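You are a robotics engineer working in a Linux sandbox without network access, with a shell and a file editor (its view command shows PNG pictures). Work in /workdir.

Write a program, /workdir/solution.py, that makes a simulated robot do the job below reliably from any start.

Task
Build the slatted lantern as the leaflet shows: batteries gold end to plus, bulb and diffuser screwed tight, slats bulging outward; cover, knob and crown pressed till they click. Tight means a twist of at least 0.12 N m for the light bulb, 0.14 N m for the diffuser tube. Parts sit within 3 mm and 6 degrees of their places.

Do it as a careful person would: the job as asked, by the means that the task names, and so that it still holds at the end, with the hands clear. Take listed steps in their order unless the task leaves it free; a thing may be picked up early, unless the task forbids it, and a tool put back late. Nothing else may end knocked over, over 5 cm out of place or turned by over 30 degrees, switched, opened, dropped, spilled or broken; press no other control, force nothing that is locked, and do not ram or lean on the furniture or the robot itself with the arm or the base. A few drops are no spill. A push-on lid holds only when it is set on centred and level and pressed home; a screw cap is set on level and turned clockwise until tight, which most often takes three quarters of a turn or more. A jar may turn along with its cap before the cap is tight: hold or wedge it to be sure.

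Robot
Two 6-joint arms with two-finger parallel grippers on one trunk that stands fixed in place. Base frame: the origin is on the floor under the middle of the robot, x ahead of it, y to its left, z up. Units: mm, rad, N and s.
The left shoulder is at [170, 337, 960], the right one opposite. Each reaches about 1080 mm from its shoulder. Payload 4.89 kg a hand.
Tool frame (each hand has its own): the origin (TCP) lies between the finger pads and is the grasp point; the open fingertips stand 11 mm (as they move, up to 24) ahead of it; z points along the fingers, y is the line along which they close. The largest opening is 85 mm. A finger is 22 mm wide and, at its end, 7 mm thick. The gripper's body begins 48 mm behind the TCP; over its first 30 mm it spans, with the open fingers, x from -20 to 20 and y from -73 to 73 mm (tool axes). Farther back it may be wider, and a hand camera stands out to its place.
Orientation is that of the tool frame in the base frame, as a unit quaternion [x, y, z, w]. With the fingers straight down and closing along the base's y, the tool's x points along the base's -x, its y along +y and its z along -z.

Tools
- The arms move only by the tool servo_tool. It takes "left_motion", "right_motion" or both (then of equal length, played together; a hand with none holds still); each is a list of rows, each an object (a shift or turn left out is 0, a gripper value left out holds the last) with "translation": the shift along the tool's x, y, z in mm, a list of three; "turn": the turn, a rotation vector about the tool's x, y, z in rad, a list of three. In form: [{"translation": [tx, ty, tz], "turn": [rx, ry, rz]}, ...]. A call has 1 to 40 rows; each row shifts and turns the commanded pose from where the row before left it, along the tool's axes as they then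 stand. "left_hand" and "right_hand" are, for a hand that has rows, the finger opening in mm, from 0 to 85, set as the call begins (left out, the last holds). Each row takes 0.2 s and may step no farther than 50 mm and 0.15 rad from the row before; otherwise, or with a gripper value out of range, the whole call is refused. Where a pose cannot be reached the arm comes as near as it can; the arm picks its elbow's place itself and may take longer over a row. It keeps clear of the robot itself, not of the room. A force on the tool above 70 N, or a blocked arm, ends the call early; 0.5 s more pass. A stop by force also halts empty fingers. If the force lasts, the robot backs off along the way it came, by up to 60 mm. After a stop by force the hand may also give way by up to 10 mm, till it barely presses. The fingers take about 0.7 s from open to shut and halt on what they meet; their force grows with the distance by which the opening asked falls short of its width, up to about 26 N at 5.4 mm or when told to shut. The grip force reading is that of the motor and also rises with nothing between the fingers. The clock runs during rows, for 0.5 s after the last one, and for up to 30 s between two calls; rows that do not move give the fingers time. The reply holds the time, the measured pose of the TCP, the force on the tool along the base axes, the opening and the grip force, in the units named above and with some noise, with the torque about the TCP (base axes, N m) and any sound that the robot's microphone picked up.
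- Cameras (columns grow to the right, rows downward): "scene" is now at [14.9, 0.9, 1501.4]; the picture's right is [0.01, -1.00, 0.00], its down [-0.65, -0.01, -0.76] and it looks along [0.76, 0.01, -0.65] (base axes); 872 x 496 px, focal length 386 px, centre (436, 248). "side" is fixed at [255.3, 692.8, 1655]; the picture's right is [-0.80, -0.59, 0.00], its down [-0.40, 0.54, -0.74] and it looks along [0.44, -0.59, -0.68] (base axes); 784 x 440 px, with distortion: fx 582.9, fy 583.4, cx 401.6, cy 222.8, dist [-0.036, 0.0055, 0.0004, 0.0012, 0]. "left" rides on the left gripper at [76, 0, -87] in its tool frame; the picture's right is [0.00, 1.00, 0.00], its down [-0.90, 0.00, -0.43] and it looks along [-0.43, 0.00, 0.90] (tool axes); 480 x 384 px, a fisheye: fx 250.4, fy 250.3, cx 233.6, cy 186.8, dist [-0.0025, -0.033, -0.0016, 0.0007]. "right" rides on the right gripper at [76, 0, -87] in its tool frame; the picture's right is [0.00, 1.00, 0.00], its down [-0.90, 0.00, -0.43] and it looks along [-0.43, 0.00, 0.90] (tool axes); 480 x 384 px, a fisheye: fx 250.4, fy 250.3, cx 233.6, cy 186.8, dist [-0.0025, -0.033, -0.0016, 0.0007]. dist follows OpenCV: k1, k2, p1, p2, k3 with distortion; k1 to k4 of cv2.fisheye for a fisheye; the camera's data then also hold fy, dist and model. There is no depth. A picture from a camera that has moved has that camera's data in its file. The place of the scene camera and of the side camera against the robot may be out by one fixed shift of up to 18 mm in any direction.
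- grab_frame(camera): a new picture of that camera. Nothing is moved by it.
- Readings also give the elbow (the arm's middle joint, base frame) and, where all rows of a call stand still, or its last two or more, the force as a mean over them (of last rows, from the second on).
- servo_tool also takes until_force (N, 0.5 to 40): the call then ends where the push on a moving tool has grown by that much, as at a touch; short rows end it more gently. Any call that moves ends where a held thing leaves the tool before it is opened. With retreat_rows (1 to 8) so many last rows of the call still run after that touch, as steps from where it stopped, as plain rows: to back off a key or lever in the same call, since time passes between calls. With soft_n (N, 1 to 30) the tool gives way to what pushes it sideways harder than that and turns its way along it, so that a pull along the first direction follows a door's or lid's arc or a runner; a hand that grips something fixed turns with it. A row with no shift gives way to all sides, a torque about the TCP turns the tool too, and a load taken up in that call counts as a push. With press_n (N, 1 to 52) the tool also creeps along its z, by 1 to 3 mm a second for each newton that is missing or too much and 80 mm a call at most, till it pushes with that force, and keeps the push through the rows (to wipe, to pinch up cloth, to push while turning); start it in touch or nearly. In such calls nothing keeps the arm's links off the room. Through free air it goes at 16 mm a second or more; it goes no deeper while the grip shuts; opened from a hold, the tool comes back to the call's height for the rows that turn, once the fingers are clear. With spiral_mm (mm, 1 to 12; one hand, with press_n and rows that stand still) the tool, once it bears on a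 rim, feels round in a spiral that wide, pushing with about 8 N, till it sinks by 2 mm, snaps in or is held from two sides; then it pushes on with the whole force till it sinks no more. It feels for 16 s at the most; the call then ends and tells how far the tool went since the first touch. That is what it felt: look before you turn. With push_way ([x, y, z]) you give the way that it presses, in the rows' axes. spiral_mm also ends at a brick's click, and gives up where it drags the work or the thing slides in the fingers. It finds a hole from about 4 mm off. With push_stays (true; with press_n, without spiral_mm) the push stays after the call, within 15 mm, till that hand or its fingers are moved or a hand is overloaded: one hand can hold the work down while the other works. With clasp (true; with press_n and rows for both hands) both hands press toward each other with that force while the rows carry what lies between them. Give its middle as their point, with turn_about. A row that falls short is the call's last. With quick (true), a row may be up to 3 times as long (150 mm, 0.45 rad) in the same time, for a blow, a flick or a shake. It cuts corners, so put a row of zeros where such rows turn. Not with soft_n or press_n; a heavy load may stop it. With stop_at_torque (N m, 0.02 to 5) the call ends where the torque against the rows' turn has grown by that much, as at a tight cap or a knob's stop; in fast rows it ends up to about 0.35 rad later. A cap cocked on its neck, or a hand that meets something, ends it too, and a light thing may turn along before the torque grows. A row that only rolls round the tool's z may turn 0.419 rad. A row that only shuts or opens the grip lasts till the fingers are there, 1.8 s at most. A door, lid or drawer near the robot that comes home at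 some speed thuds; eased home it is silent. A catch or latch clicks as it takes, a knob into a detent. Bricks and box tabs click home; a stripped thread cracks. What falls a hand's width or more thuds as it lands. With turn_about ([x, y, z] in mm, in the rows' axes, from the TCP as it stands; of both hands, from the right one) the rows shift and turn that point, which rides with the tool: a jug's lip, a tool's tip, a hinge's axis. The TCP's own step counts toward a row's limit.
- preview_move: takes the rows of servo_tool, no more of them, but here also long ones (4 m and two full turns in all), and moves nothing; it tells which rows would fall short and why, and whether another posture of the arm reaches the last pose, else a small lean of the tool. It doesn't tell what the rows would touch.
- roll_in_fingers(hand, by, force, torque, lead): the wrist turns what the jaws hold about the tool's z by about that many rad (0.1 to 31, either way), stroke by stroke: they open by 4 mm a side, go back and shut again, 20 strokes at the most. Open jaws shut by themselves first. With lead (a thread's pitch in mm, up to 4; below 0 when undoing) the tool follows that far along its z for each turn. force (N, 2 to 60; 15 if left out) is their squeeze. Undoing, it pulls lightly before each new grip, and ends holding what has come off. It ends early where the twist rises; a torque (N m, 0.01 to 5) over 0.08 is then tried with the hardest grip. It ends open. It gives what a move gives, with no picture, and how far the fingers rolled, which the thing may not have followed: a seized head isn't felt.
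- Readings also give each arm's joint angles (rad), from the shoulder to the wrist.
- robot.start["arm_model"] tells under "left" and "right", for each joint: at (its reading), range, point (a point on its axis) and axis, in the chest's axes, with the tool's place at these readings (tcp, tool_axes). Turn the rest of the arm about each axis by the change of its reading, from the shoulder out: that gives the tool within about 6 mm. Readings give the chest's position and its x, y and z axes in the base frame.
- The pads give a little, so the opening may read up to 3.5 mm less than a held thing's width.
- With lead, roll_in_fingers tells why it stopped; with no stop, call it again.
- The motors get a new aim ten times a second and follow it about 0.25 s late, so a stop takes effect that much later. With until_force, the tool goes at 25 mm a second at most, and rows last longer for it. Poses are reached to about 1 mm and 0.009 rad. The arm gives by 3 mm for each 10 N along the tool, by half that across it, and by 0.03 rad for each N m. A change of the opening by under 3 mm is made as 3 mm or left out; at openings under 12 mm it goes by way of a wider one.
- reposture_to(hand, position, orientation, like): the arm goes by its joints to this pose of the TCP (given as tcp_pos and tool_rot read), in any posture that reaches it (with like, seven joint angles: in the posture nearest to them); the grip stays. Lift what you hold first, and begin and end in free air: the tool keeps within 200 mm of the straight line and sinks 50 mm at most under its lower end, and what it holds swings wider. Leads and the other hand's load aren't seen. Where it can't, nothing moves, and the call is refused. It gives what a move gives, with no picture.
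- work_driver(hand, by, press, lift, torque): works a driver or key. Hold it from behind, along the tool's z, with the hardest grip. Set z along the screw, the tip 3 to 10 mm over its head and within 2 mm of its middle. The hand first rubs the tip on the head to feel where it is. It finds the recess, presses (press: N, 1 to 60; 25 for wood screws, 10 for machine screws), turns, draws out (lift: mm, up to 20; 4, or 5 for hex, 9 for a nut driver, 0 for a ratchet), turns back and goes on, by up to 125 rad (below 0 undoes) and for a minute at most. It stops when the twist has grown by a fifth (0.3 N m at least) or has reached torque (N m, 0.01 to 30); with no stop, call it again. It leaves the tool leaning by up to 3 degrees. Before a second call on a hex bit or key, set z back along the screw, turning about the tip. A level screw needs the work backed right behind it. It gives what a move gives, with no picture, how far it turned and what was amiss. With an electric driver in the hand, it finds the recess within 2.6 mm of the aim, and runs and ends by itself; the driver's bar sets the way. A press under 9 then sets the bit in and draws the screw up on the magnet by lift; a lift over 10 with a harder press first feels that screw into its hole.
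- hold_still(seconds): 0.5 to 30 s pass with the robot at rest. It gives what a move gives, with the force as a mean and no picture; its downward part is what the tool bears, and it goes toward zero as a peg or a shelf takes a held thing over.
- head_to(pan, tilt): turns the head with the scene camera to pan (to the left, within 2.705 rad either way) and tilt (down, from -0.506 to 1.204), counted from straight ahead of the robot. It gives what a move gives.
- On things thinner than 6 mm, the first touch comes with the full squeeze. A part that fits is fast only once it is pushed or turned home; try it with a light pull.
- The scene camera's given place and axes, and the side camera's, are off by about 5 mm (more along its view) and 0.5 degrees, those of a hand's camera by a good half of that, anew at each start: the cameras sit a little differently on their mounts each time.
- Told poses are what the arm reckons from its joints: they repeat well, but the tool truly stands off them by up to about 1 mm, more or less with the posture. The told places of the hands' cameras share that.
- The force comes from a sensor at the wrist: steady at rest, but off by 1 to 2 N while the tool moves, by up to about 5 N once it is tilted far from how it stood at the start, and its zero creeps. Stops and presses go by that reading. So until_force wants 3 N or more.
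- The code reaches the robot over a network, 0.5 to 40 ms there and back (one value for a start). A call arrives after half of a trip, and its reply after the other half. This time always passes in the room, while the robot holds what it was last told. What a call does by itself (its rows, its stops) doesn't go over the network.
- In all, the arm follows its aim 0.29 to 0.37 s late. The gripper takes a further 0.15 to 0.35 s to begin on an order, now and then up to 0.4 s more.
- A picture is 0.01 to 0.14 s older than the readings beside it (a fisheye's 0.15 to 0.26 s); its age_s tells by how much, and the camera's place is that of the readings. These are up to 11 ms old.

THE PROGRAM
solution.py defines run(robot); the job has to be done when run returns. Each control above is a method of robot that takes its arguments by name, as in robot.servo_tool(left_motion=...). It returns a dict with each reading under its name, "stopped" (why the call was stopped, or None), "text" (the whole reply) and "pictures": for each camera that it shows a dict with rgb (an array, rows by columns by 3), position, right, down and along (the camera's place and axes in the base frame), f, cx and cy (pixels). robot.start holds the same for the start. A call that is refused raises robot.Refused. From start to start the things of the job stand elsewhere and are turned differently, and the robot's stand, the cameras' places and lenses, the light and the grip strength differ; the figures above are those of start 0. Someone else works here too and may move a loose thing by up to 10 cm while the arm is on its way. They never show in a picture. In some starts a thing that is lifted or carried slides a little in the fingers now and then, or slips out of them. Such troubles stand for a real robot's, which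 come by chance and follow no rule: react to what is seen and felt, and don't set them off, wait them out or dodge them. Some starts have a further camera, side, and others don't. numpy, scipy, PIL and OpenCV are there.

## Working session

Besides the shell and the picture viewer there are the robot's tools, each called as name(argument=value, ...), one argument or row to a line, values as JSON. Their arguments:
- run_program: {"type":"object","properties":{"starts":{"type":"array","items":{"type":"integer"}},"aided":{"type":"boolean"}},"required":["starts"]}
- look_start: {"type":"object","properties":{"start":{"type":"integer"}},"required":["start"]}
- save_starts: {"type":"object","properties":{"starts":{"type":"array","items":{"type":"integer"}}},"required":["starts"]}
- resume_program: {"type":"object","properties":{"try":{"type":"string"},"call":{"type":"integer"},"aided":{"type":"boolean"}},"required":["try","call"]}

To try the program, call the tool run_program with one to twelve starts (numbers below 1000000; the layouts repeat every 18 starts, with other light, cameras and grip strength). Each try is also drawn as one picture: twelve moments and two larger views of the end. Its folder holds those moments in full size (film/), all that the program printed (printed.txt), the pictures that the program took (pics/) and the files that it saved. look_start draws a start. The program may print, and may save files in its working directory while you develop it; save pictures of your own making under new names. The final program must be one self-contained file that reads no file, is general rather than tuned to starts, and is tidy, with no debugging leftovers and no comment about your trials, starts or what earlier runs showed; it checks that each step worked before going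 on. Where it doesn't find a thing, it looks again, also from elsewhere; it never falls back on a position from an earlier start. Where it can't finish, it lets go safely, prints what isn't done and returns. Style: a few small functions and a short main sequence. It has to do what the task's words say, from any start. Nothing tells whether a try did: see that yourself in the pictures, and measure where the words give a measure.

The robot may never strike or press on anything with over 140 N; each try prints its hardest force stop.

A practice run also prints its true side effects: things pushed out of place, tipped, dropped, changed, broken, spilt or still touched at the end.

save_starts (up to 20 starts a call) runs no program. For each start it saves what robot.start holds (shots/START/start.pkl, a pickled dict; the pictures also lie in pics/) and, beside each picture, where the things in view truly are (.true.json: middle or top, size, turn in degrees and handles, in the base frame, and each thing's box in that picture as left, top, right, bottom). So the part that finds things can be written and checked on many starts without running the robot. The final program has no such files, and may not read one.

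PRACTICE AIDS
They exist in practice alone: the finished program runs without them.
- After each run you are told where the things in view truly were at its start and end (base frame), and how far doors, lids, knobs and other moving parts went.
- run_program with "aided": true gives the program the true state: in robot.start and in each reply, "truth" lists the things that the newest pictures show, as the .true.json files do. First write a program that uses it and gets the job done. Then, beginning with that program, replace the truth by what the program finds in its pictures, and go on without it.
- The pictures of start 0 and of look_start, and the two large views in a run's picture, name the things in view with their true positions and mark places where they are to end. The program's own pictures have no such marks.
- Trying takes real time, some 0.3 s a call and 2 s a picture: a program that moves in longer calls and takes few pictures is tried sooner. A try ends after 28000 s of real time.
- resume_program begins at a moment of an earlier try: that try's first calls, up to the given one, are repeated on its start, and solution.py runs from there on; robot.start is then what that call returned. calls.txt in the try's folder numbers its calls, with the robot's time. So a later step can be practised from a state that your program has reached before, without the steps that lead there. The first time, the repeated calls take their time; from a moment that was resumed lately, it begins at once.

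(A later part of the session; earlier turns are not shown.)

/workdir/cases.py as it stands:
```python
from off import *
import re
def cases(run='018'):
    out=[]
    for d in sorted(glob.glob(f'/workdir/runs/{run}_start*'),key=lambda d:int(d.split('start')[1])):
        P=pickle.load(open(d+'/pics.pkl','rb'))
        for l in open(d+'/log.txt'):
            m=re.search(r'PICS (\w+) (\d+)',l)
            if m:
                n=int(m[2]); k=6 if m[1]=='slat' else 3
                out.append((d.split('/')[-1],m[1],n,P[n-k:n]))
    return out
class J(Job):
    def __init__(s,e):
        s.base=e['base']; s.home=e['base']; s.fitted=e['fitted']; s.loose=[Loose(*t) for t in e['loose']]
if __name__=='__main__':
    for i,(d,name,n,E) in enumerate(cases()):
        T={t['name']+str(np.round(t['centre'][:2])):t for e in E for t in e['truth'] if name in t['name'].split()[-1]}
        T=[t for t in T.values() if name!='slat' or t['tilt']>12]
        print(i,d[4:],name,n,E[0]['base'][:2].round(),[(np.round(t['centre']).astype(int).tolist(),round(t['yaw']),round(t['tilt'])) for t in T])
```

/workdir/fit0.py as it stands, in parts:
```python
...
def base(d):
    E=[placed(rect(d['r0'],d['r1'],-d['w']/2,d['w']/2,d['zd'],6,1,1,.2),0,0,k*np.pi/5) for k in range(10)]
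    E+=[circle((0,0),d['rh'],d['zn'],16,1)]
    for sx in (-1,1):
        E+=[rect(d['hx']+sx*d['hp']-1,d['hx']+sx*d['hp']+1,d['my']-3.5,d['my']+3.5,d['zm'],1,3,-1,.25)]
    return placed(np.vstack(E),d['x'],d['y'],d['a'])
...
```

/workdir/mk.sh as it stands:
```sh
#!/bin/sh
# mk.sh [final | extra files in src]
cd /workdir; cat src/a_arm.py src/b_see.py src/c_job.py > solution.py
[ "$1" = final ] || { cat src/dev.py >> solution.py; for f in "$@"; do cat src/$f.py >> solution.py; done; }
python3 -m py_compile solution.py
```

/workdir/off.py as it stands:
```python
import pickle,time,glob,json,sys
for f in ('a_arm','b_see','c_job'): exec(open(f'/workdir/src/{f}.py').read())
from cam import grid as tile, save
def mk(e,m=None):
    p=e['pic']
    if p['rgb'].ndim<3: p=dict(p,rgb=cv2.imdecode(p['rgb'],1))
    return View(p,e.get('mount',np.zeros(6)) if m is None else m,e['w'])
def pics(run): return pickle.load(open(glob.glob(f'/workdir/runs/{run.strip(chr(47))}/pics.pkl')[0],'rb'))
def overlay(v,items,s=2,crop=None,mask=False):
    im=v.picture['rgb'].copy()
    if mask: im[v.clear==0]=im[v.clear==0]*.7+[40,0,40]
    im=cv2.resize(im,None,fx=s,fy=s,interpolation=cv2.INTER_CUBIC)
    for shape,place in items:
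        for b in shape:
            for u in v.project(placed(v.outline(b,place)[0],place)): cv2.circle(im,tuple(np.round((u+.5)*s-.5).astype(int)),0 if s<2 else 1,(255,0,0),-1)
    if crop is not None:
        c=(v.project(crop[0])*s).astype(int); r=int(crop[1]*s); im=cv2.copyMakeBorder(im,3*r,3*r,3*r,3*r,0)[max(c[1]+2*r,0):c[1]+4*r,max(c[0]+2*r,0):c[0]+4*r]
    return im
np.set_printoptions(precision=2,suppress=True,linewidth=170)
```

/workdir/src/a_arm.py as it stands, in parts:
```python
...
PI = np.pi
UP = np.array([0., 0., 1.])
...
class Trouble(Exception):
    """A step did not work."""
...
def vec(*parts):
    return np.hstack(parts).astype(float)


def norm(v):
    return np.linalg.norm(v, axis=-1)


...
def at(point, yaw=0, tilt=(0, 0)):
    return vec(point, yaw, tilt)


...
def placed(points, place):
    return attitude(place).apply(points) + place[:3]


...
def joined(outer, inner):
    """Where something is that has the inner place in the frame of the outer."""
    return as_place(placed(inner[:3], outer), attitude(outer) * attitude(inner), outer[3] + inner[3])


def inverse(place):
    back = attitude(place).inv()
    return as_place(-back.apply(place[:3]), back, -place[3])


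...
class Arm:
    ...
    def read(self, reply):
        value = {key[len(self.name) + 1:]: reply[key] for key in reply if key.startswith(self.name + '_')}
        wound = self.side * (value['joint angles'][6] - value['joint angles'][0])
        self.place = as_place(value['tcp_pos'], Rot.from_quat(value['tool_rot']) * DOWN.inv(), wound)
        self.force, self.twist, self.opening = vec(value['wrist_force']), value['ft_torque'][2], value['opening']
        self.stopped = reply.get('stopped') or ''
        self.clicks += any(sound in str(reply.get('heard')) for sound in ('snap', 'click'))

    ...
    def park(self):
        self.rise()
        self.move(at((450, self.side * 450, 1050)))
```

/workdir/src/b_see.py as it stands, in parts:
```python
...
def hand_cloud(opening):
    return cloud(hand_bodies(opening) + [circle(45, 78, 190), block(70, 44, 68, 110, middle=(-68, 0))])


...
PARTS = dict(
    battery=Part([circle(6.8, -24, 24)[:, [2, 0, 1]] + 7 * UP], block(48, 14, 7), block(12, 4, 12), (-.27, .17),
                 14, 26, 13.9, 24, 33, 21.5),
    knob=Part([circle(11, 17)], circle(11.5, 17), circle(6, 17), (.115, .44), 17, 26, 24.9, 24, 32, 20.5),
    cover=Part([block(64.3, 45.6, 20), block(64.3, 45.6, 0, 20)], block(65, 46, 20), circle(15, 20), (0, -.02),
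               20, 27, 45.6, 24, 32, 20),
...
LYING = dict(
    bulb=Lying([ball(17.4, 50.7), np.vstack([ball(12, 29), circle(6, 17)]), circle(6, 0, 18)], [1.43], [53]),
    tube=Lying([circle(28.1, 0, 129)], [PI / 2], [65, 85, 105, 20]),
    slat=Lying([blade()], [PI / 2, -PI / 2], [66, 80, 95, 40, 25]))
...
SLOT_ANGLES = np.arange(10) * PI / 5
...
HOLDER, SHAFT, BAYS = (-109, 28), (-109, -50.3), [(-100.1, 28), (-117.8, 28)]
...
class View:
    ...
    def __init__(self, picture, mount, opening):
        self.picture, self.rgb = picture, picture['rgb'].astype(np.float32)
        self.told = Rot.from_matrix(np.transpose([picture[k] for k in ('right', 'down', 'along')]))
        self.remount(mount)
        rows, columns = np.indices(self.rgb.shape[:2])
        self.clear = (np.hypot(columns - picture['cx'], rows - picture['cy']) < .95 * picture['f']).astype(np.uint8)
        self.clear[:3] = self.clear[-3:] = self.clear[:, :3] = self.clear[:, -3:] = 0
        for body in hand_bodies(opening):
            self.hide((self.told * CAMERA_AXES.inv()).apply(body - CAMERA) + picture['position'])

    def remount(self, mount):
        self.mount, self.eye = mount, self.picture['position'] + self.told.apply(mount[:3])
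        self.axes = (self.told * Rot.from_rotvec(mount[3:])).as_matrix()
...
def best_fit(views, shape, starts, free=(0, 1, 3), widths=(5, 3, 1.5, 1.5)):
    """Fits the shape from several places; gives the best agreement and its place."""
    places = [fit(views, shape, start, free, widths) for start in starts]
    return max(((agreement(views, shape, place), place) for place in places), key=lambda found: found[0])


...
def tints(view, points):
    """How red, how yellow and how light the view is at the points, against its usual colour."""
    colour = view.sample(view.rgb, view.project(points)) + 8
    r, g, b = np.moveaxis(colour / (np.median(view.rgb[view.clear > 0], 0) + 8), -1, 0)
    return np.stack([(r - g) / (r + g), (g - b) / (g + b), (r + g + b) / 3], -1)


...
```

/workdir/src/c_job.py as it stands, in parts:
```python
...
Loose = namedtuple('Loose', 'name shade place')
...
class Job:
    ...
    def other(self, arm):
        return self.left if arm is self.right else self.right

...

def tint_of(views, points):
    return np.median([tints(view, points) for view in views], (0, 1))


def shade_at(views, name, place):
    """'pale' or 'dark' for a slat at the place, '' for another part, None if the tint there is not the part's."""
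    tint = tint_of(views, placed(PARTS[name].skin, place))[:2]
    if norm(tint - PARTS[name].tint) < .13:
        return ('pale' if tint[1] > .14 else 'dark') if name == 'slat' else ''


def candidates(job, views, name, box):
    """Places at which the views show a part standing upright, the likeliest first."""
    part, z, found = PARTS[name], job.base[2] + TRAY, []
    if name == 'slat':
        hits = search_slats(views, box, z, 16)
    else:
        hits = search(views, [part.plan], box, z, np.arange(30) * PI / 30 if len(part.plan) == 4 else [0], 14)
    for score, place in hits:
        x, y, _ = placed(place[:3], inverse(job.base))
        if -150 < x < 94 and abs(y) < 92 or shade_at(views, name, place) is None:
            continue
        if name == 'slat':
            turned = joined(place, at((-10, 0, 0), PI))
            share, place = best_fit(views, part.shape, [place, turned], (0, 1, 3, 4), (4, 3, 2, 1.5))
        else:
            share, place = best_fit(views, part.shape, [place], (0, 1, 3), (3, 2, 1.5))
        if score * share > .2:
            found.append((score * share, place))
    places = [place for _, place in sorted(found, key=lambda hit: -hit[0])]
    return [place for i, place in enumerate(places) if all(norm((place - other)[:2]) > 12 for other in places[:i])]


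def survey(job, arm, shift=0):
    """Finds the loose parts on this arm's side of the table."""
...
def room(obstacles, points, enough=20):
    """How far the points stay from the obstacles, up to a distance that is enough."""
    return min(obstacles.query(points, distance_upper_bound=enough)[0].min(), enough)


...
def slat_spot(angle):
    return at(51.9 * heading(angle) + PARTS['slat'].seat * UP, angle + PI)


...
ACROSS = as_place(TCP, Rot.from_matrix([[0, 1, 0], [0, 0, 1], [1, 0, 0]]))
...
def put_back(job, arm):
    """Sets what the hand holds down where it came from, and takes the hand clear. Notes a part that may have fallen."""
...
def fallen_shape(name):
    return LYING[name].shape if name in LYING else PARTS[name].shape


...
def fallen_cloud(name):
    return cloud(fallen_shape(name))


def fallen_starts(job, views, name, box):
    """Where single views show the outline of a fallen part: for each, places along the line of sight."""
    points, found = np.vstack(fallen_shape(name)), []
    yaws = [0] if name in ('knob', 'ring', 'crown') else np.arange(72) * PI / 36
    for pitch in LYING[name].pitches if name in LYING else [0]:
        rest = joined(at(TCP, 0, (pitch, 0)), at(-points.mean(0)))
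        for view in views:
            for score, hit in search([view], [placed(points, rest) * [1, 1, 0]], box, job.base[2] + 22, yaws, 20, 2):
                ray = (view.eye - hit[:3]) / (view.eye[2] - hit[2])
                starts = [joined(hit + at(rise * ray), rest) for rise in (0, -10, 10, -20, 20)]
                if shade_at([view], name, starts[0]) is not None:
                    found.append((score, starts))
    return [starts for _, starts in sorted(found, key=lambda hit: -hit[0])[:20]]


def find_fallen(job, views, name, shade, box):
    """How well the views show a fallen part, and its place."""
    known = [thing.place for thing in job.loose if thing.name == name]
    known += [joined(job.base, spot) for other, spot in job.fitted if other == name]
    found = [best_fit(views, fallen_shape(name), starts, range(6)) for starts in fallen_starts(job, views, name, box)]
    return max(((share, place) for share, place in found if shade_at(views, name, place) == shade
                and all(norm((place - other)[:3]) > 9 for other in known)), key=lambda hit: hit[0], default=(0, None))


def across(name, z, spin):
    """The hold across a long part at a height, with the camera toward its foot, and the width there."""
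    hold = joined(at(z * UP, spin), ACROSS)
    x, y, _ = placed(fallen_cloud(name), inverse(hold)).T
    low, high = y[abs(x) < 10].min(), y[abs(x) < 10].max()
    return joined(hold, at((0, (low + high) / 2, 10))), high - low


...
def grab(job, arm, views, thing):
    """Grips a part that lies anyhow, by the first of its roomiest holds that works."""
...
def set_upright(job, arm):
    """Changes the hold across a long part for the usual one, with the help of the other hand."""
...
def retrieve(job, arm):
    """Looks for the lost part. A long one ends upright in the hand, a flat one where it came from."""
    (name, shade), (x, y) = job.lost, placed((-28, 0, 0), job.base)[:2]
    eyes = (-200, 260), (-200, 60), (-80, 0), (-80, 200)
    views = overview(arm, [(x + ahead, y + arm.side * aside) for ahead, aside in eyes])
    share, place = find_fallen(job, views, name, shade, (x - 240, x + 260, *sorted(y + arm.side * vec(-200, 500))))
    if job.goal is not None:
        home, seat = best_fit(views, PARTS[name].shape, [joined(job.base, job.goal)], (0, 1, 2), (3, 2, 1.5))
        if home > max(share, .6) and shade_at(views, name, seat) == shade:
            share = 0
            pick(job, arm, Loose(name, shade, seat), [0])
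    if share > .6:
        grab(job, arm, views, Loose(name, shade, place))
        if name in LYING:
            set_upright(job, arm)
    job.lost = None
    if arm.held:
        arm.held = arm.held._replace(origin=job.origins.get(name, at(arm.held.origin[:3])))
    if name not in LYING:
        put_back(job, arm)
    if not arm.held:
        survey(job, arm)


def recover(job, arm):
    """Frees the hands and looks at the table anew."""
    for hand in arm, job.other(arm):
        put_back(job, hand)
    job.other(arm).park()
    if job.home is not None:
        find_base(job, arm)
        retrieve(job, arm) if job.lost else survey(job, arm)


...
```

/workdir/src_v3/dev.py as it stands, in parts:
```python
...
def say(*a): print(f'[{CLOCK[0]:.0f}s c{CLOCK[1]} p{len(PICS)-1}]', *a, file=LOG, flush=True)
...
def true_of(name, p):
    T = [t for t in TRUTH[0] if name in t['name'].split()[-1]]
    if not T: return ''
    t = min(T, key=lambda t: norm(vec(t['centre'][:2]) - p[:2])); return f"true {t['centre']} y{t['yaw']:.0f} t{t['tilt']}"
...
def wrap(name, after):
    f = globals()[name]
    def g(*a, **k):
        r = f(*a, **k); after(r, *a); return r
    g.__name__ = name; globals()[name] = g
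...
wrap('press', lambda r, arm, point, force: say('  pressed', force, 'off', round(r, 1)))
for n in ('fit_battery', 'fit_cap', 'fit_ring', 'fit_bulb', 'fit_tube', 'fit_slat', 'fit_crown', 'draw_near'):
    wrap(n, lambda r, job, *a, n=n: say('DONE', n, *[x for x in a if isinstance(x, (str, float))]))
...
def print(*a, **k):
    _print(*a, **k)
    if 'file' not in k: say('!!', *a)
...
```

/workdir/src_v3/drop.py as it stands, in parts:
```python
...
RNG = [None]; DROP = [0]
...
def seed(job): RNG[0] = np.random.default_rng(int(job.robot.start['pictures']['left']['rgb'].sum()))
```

```bash
cd /workdir && python3 - <<'E'
p='/workdir/src/b_see.py'; s=open(p).read()
s=s.replace("""+ picture['position'])

    def remount""","""+ picture['position'])
        self.usual = np.median(self.rgb[self.clear > 0], 0)

    def remount""")
s=s.replace("(np.median(view.rgb[view.clear > 0], 0) + 8)","(view.usual + 8)")
open(p,'w').write(s)
p='/workdir/src/c_job.py'; s=open(p).read()
s=s.replace("box, job.base[2] + 22, yaws, 20, 2)","box, job.base[2] + 22, yaws, 150, 2)")
s=s.replace("""                if shade_at([view], name, starts[0]) is not None:
                    found.append((score, starts))
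""","""                found.append((score * likeness([view], name, starts[0]), starts))
""")
s=s.replace('''def fallen_starts''','''def likeness(views, name, place):
    """The share of a fallen part's skin that has its tint."""
    skin = np.array([(-4, 0, z) for z in range(5, 136, 5)]) if name == 'slat' else PARTS[name].skin
    return np.mean([norm(tints(view, placed(skin, place))[:, :2] - PARTS[name].tint) < .13 for view in views])


def fallen_starts''',1)
open(p,'w').write(s)
E
cat > t16.py <<'E'
from cases import *
import sys
C=cases()
for i in map(int,sys.argv[1:]):
    d,name,n,E=C[i]; job=J(E[0]); V=[mk(e) for e in E]
    if name=='slat': V=[V[k] for k in (0,1,4,5)]
    x,y=placed((-28,0,0),job.base)[:2]; t0=time.time(); side=1 if name=='slat' else -1
    shade='' if name!='slat' else 'dark' if C[i-1][1]=='slat' else 'pale'
    found=[best_fit(V, fallen_shape(name), st, range(6)) for st in fallen_starts(job,V,name,(x-240,x+260,*sorted(y+side*vec(-200,500))))]
    T={str(np.round(t['centre'][:2])):t for e in E for t in e['truth'] if name in t['name'].split()[-1] and (name!='slat' or t['tilt']>12)}
    c=vec(-10.3,0,71.5) if name=='slat' else PARTS[name].top/2*UP
    s='';last=[]
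    for sh,p in sorted(found,key=lambda f:-f[0]):
        if any(norm(placed(c,p)-q)<18 for q in last): continue
        last.append(placed(c,p))
        t=min(T.values(),key=lambda t:norm(t['centre']-placed(c,p)),default=None)
        ok=t and norm(t['centre']-placed(c,p))<7
        s+=f" | {'TRUE' if ok else placed(placed(c,p),inverse(job.base)).round().astype(int)} {sh:.2f} L{likeness(V,name,p):.2f} {shade_at(V,name,p)}"
        if len(last)==3: break
    print(i,shade,name,s,flush=True)
E
export OMP_NUM_THREADS=1; (python3 t16.py 0 6 38 49 4 5 11 16 20 27 28  > o1.txt &  python3 t16.py 33 36 37 43 48 56 2 13 3 14 46 26 > o2.txt; wait); cat o1.txt o2.txt
```

```text
0  battery  | TRUE 0.88 L1.00  | [-100  -48   34] 0.85 L1.00  | [-132   29    6] 0.84 L0.00 None
6  battery  | TRUE 0.88 L1.00  | TRUE 0.86 L1.00  | [-206  -13   -1] 0.81 L0.00 None
38  battery  | TRUE 0.88 L1.00  | [-171  145   31] 0.80 L0.00 None | [-164  201   -4] 0.79 L0.00 None
49  battery  | TRUE 0.85 L1.00  | TRUE 0.84 L1.00  | [-204  231  -51] 0.83 L0.00 None
4 pale slat  | [-68  67  19] 0.62 L0.66 pale | [-14 237  22] 0.61 L0.64 None | [13 76  7] 0.57 L0.97 pale
5 dark slat  | TRUE 0.82 L0.95 dark | [-13 236  26] 0.64 L0.64 dark | [-67  67  17] 0.62 L0.67 pale
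11 dark slat  | TRUE 0.90 L1.00 dark | TRUE 0.80 L1.00 pale | [ 47 358  32] 0.53 L0.69 pale
16 dark slat  | TRUE 0.92 L0.96 pale | [-97 107  23] 0.67 L0.88 dark | [ 30 337  19] 0.53 L0.79 pale
20 dark slat  | TRUE 0.91 L0.75 pale | [-76  66  15] 0.75 L0.45 dark | TRUE 0.73 L0.66 dark
27 pale slat  | [ 141 -127   17] 0.70 L0.89 dark | [-70  66  17] 0.70 L0.54 dark | [ 141 -144   25] 0.52 L0.66 None
28 dark slat  | [-68  66  16] 0.70 L0.55 dark | [ 143 -125   22] 0.62 L0.94 dark | [128 346  32] 0.50 L0.65 None
33 dark slat  | TRUE 0.76 L1.00 dark | [-125   -9   15] 0.63 L0.92 pale | TRUE 0.62 L1.00 dark
36 pale slat  | [-70  66  16] 0.72 L0.87 pale | [ 86 350  42] 0.53 L0.77 pale | [ -6 323   1] 0.40 L0.40 dark
37 dark slat  | [-69  66  17] 0.71 L0.86 pale | TRUE 0.69 L0.94 dark | [ 87 352  27] 0.58 L0.73 pale
43 dark slat  | TRUE 0.90 L1.00 pale | TRUE 0.88 L0.81 dark | [-67  67  14] 0.67 L0.69 pale
48 dark slat  | TRUE 0.92 L1.00 pale | [ 94 385  15] 0.51 L0.61 pale | [ 90 378  37] 0.47 L0.65 None
56 dark slat  | TRUE 0.93 L1.00 pale | [120 321  27] 0.53 L0.76 pale | [150 315  24] 0.47 L0.57 None
2  cover  | TRUE 0.84 L1.00  | [-118   20   32] 0.75 L1.00  | [173  28  30] 0.68 L1.00 
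13  cover  | TRUE 0.74 L1.00  | [169  32  28] 0.64 L1.00  | [ 84 -36  35] 0.60 L1.00 
3  bulb  | [  31 -243   16] 0.68 L1.00  | [-36 101  17] 0.59 L1.00  | [113 112  13] 0.59 L1.00 
14  bulb  | [ 5  2 39] 0.62 L1.00  | [10  0  5] 0.59 L0.67  | [ 19 -58  13] 0.59 L0.60 
46  bulb  | [-59 -69  33] 0.66 L1.00  | [ 79 182  14] 0.62 L1.00  | [-14 167   8] 0.59 L0.76 
26  tube  | [ 152 -117   37] 0.90 L1.00  | [160 -93  24] 0.67 L1.00  | [ 50 -16  24] 0.61 L0.83 
```

```bash
cd /workdir && python3 - <<'E'
p='/workdir/src/c_job.py'; s=open(p).read()
a=s.index('def find_fallen'); b=s.index('def across')
s=s[:a]+'''def find_fallen(job, views, name, shade, box):
    """How well the views show a fallen part, and its place."""
    known = [thing.place for thing in job.loose if thing.name == name]
    known += [joined(job.base, spot) for other, spot in job.fitted if other == name]
    found = [(0, None)]
    for starts in fallen_starts(job, views, name, box):
        share, place = best_fit(views, fallen_shape(name), starts, range(6))
        middle = placed(fallen_cloud(name).mean(0), place)
        buried = over_base(job, middle, -8) and middle[2] < job.base[2] + 21
        if shade_at(views, name, place) == shade and not buried and all(norm((place - p)[:3]) > 9 for p in known):
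            found.append((share * likeness(views, name, place), place))
    return max(found, key=lambda hit: hit[0])


'''+s[b:]
s=s.replace("""        x, y, _ = placed(place[:3], inverse(job.base))
        if -150 < x < 94 and abs(y) < 92 or shade_at""","""        if over_base(job, place[:3], 10) or shade_at""")
s=s.replace('''def tint_of''','''def over_base(job, point, margin):
    x, y, _ = placed(point, inverse(job.base))
    return abs(x + 28) < 112 + margin and abs(y) < 82 + margin


def tint_of''')
a=s.index("    if job.goal is not None:"); b=s.index('def recover')
s=s[:a]+'''    seats = [job.origins.get(name, job.base), job.base if job.goal is None else joined(job.base, job.goal)]
    standing, seat = best_fit(views, PARTS[name].shape, seats, (0, 1, 2, 4), (3, 2, 1.5))
    if standing > max(share, .6) and shade_at(views, name, seat) == shade:
        job.loose.append(Loose(name, shade, seat))
    elif share > .55:
        grab(job, arm, views, Loose(name, shade, place))
        origin = job.origins.get(name, at(place[:3]))
        if name in LYING:
            set_upright(job, arm)
        arm.held = arm.held._replace(origin=origin)
        if name not in LYING:
            put_back(job, arm)
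            job.loose.append(Loose(name, shade, origin))
    else:
        survey(job, arm)
    job.lost = None


'''+s[b:]
open(p,'w').write(s)
p='/workdir/src/dev.py'; s=open(p).read()
s=s.replace("for n in ('fit_battery',","""def fell(r, job, views, name, *a):
    c = vec(-10.3, 0, 71.5) if name == 'slat' else PARTS[name].top / 2 * UP
    say('  fallen', name, round(r[0], 2), *([] if r[1] is None else [placed(c, r[1]), 'tilt', round(np.degrees(norm(r[1][4:]))), true_of(name, placed(c, r[1]))]))
wrap('find_fallen', fell)
_close = close_on
def close_on(arm, thing, hold, width):
    off = joined(inverse(arm.place), joined(thing.place, hold))
    try: _close(arm, thing, hold, width)
    finally:
        if 'pick' != traceback.extract_stack()[-2].name: say('  close', arm.name, 'hold', hold[:3].round(), 'off', off, 'w', round(width, 1), arm.opening, 'hand', arm.place.round(1))
wrap('hand_over', lambda r, g, t, c: say('  handed', t.force, true_of(t.held.name, t.place)))
wrap('retrieve', lambda r, job, arm: say('RETRIEVED', bool(arm.held)))
for n in ('fit_battery',""")
open(p,'w').write(s)
E
cat > src/expB.py <<'E'

def fall(job, arm, step, *details):
    DROP[0] = 1
    try: attempt(job, arm, step, *details)
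    except Trouble as t:
        say('!! GAVE UP', t); DROP[0] = 0
        for h in job.left, job.right: put_back(job, h)
        job.lost = None; job.other(arm).park()
_attempt = attempt
def attempt(job, arm, step, *details):
    job.goal = None
    for failures in range(3):
        try:
            if failures: recover(job, arm)
            return step(job, *details)
        except (Trouble, job.robot.Refused) as trouble: print(f'{step.__name__}: {trouble}')
    raise Trouble(f'{step.__name__} did not work')
def build(job):
    seed(job); r = RNG[0]; right, left = job.right, job.left
    right.park(); attempt(job, left, calibrate, left); job.home = job.base; survey(job, left); left.park()
    attempt(job, right, calibrate, right); survey(job, right)
    xs = [thing.place[0] for thing in job.loose]; job.front, job.middle = min(xs), np.mean(xs)
    kind = r.random()
    if kind < .3:
        attempt(job, right, draw_near, [(right, at(vec(xy, 85))) for xy in BAYS + [SHAFT]])
        for bay in BAYS: fall(job, right, fit_battery, bay)
        fall(job, right, fit_cap, 'knob', SHAFT)
        fall(job, right, fit_cap, 'cover', HOLDER)
    attempt(job, right, draw_near, [(right, at(228 * UP))] + [(left, slat_spot(a) + at(169 * UP)) for a in SLOT_ANGLES])
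    if .3 < kind < .6:
        for step in fit_ring, fit_bulb, fit_tube: fall(job, right, step)
    else: attempt(job, right, fit_tube)
    right.park()
    angles = list(r.permutation(SLOT_ANGLES))
    for k in range(3 if kind > .6 else 1): fall(job, left, fit_slat, ('pale', 'dark')[int(r.integers(2))], angles.pop())
    left.park()
E
./mk.sh drop expB && cat > t17.py <<'E'
from off import *
for name in LYING:
    for z in LYING[name].grips:
        h,w=across(name,z,0); zz=h[2]+(45 if h[2]<45 else -45)
        for k in (-1,1):
            g,w2=across(name,zz,k*PI/2); std=at(PARTS[name].hold*UP,0)
            T=cKDTree(placed(hand_cloud(round(min(w2+24,85))),g))
            print(name,z,h.round(1),round(w,1),'helper',g[:3].round(1),round(w2,1),'room',room(T,placed(hand_cloud(round(w+20)),h)).round(1),[room(T,placed(hand_cloud(round(min(PARTS[name].width+24,85))),at(PARTS[name].hold*UP,t))).round(1) for t in (0,PI)], joined(h,inverse(ACROSS)).round(2)[3])
E
python3 t17.py
```

```text
bulb 53 [-0.1 10.  53.  -1.6 -1.6  0. ] 34.7 helper [10.   0.1  8. ] 11.8 room 8.5 [np.float64(9.3), np.float64(9.3)] 0.0
bulb 53 [-0.1 10.  53.  -1.6 -1.6  0. ] 34.7 helper [-10.    0.1   8. ] 11.8 room 8.5 [np.float64(9.3), np.float64(9.3)] 0.0Traceback (most recent call last):
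  File "/workdir/t17.py", line 8, in <module>
    print(name,z,h.round(1),round(w,1),'helper',g[:3].round(1),round(w2,1),'room',room(T,placed(hand_cloud(round(w+20)),h)).round(1),[room(T,placed(hand_cloud(round(min(PARTS[name].width+24,85))),at(PARTS[name].hold*UP,t))).round(1) for t in (0,PI)], joined(h,inverse(ACROSS)).round(2)[3])
                                                                                                                                      ^^^^^^^^^^^^^^^^^^^^^^^^^^^^^^^^^^^^^^^^^^^^^^^^^^^^^^^^^^^^^^^^^^^^^^^^^^^^^^^^^^^^^^^^^^^^^^^
AttributeError: 'int' object has no attribute 'round'
```

```bash
cd /workdir && cat > t17.py <<'E'
from off import *
for name in LYING:
    for z in LYING[name].grips:
        h,w=across(name,z,0); zz=h[2]+(45 if h[2]<45 else -45)
        for k in (-1,1):
            g,w2=across(name,zz,k*PI/2)
            T=cKDTree(placed(hand_cloud(round(min(w2+24,85))),g))
            print(name,z,h[:3].round(1),round(w,1),'helper',g[:3].round(1),round(w2,1),'room',round(room(T,placed(hand_cloud(round(w+20)),h))),[round(room(T,placed(hand_cloud(round(min(PARTS[name].width+24,85))),at(PARTS[name].hold*UP,t)))) for t in (0,PI)])
E
python3 t17.py
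```

```text
bulb 53 [-0.1 10.  53. ] 34.7 helper [10.   0.1  8. ] 11.8 room 8 [9, 9]
bulb 53 [-0.1 10.  53. ] 34.7 helper [-10.    0.1   8. ] 11.8 room 8 [9, 9]
tube 65 [ 0. 10. 65.] 56.2 helper [10.  0. 20.] 56.2 room 9 [20, 20]
tube 65 [ 0. 10. 65.] 56.2 helper [-10.   0.  20.] 56.2 room 9 [20, 20]
tube 85 [ 0. 10. 85.] 56.2 helper [10.  0. 40.] 56.1 room 9 [20, 20]
tube 85 [ 0. 10. 85.] 56.2 helper [-10.   0.  40.] 56.1 room 9 [20, 20]
tube 105 [  0.  10. 105.] 56.2 helper [10.  0. 60.] 56.2 room 9 [20, 20]
tube 105 [  0.  10. 105.] 56.2 helper [-10.  -0.  60.] 56.2 room 9 [20, 20]
tube 20 [-0. 10. 20.] 56.2 helper [10.  0. 65.] 56.2 room 9 [19, 19]
tube 20 [-0. 10. 20.] 56.2 helper [-10.  -0.  65.] 56.2 room 9 [19, 19]
slat 66 [-10.3  10.   66. ] 31.0 helper [10.  0. 21.] 5.0 room 9 [20, 20]
slat 66 [-10.3  10.   66. ] 31.0 helper [-10.   0.  21.] 5.0 room 7 [20, 20]
slat 80 [-10.2  10.   80. ] 30.9 helper [10.  0. 35.] 5.0 room 9 [20, 20]
slat 80 [-10.2  10.   80. ] 30.9 helper [-10.   0.  35.] 5.0 room 7 [20, 20]
slat 95 [-9.5 10.  95. ] 29.3 helper [10.  0. 50.] 5.0 room 9 [20, 20]
slat 95 [-9.5 10.  95. ] 29.3 helper [-10.  -0.  50.] 5.0 room 7 [20, 20]
slat 40 [-9.8 10.  40. ] 30.0 helper [10.  0. 85.] 5.0 room 9 [9, 9]
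slat 40 [-9.8 10.  40. ] 30.0 helper [-10.   0.  85.] 5.0 room 7 [9, 9]
slat 25 [-8.6 10.  25. ] 27.6 helper [10.  0. 70.] 5.0 room 9 [20, 20]
slat 25 [-8.6 10.  25. ] 27.6 helper [-10.  -0.  70.] 5.0 room 7 [20, 20]
```

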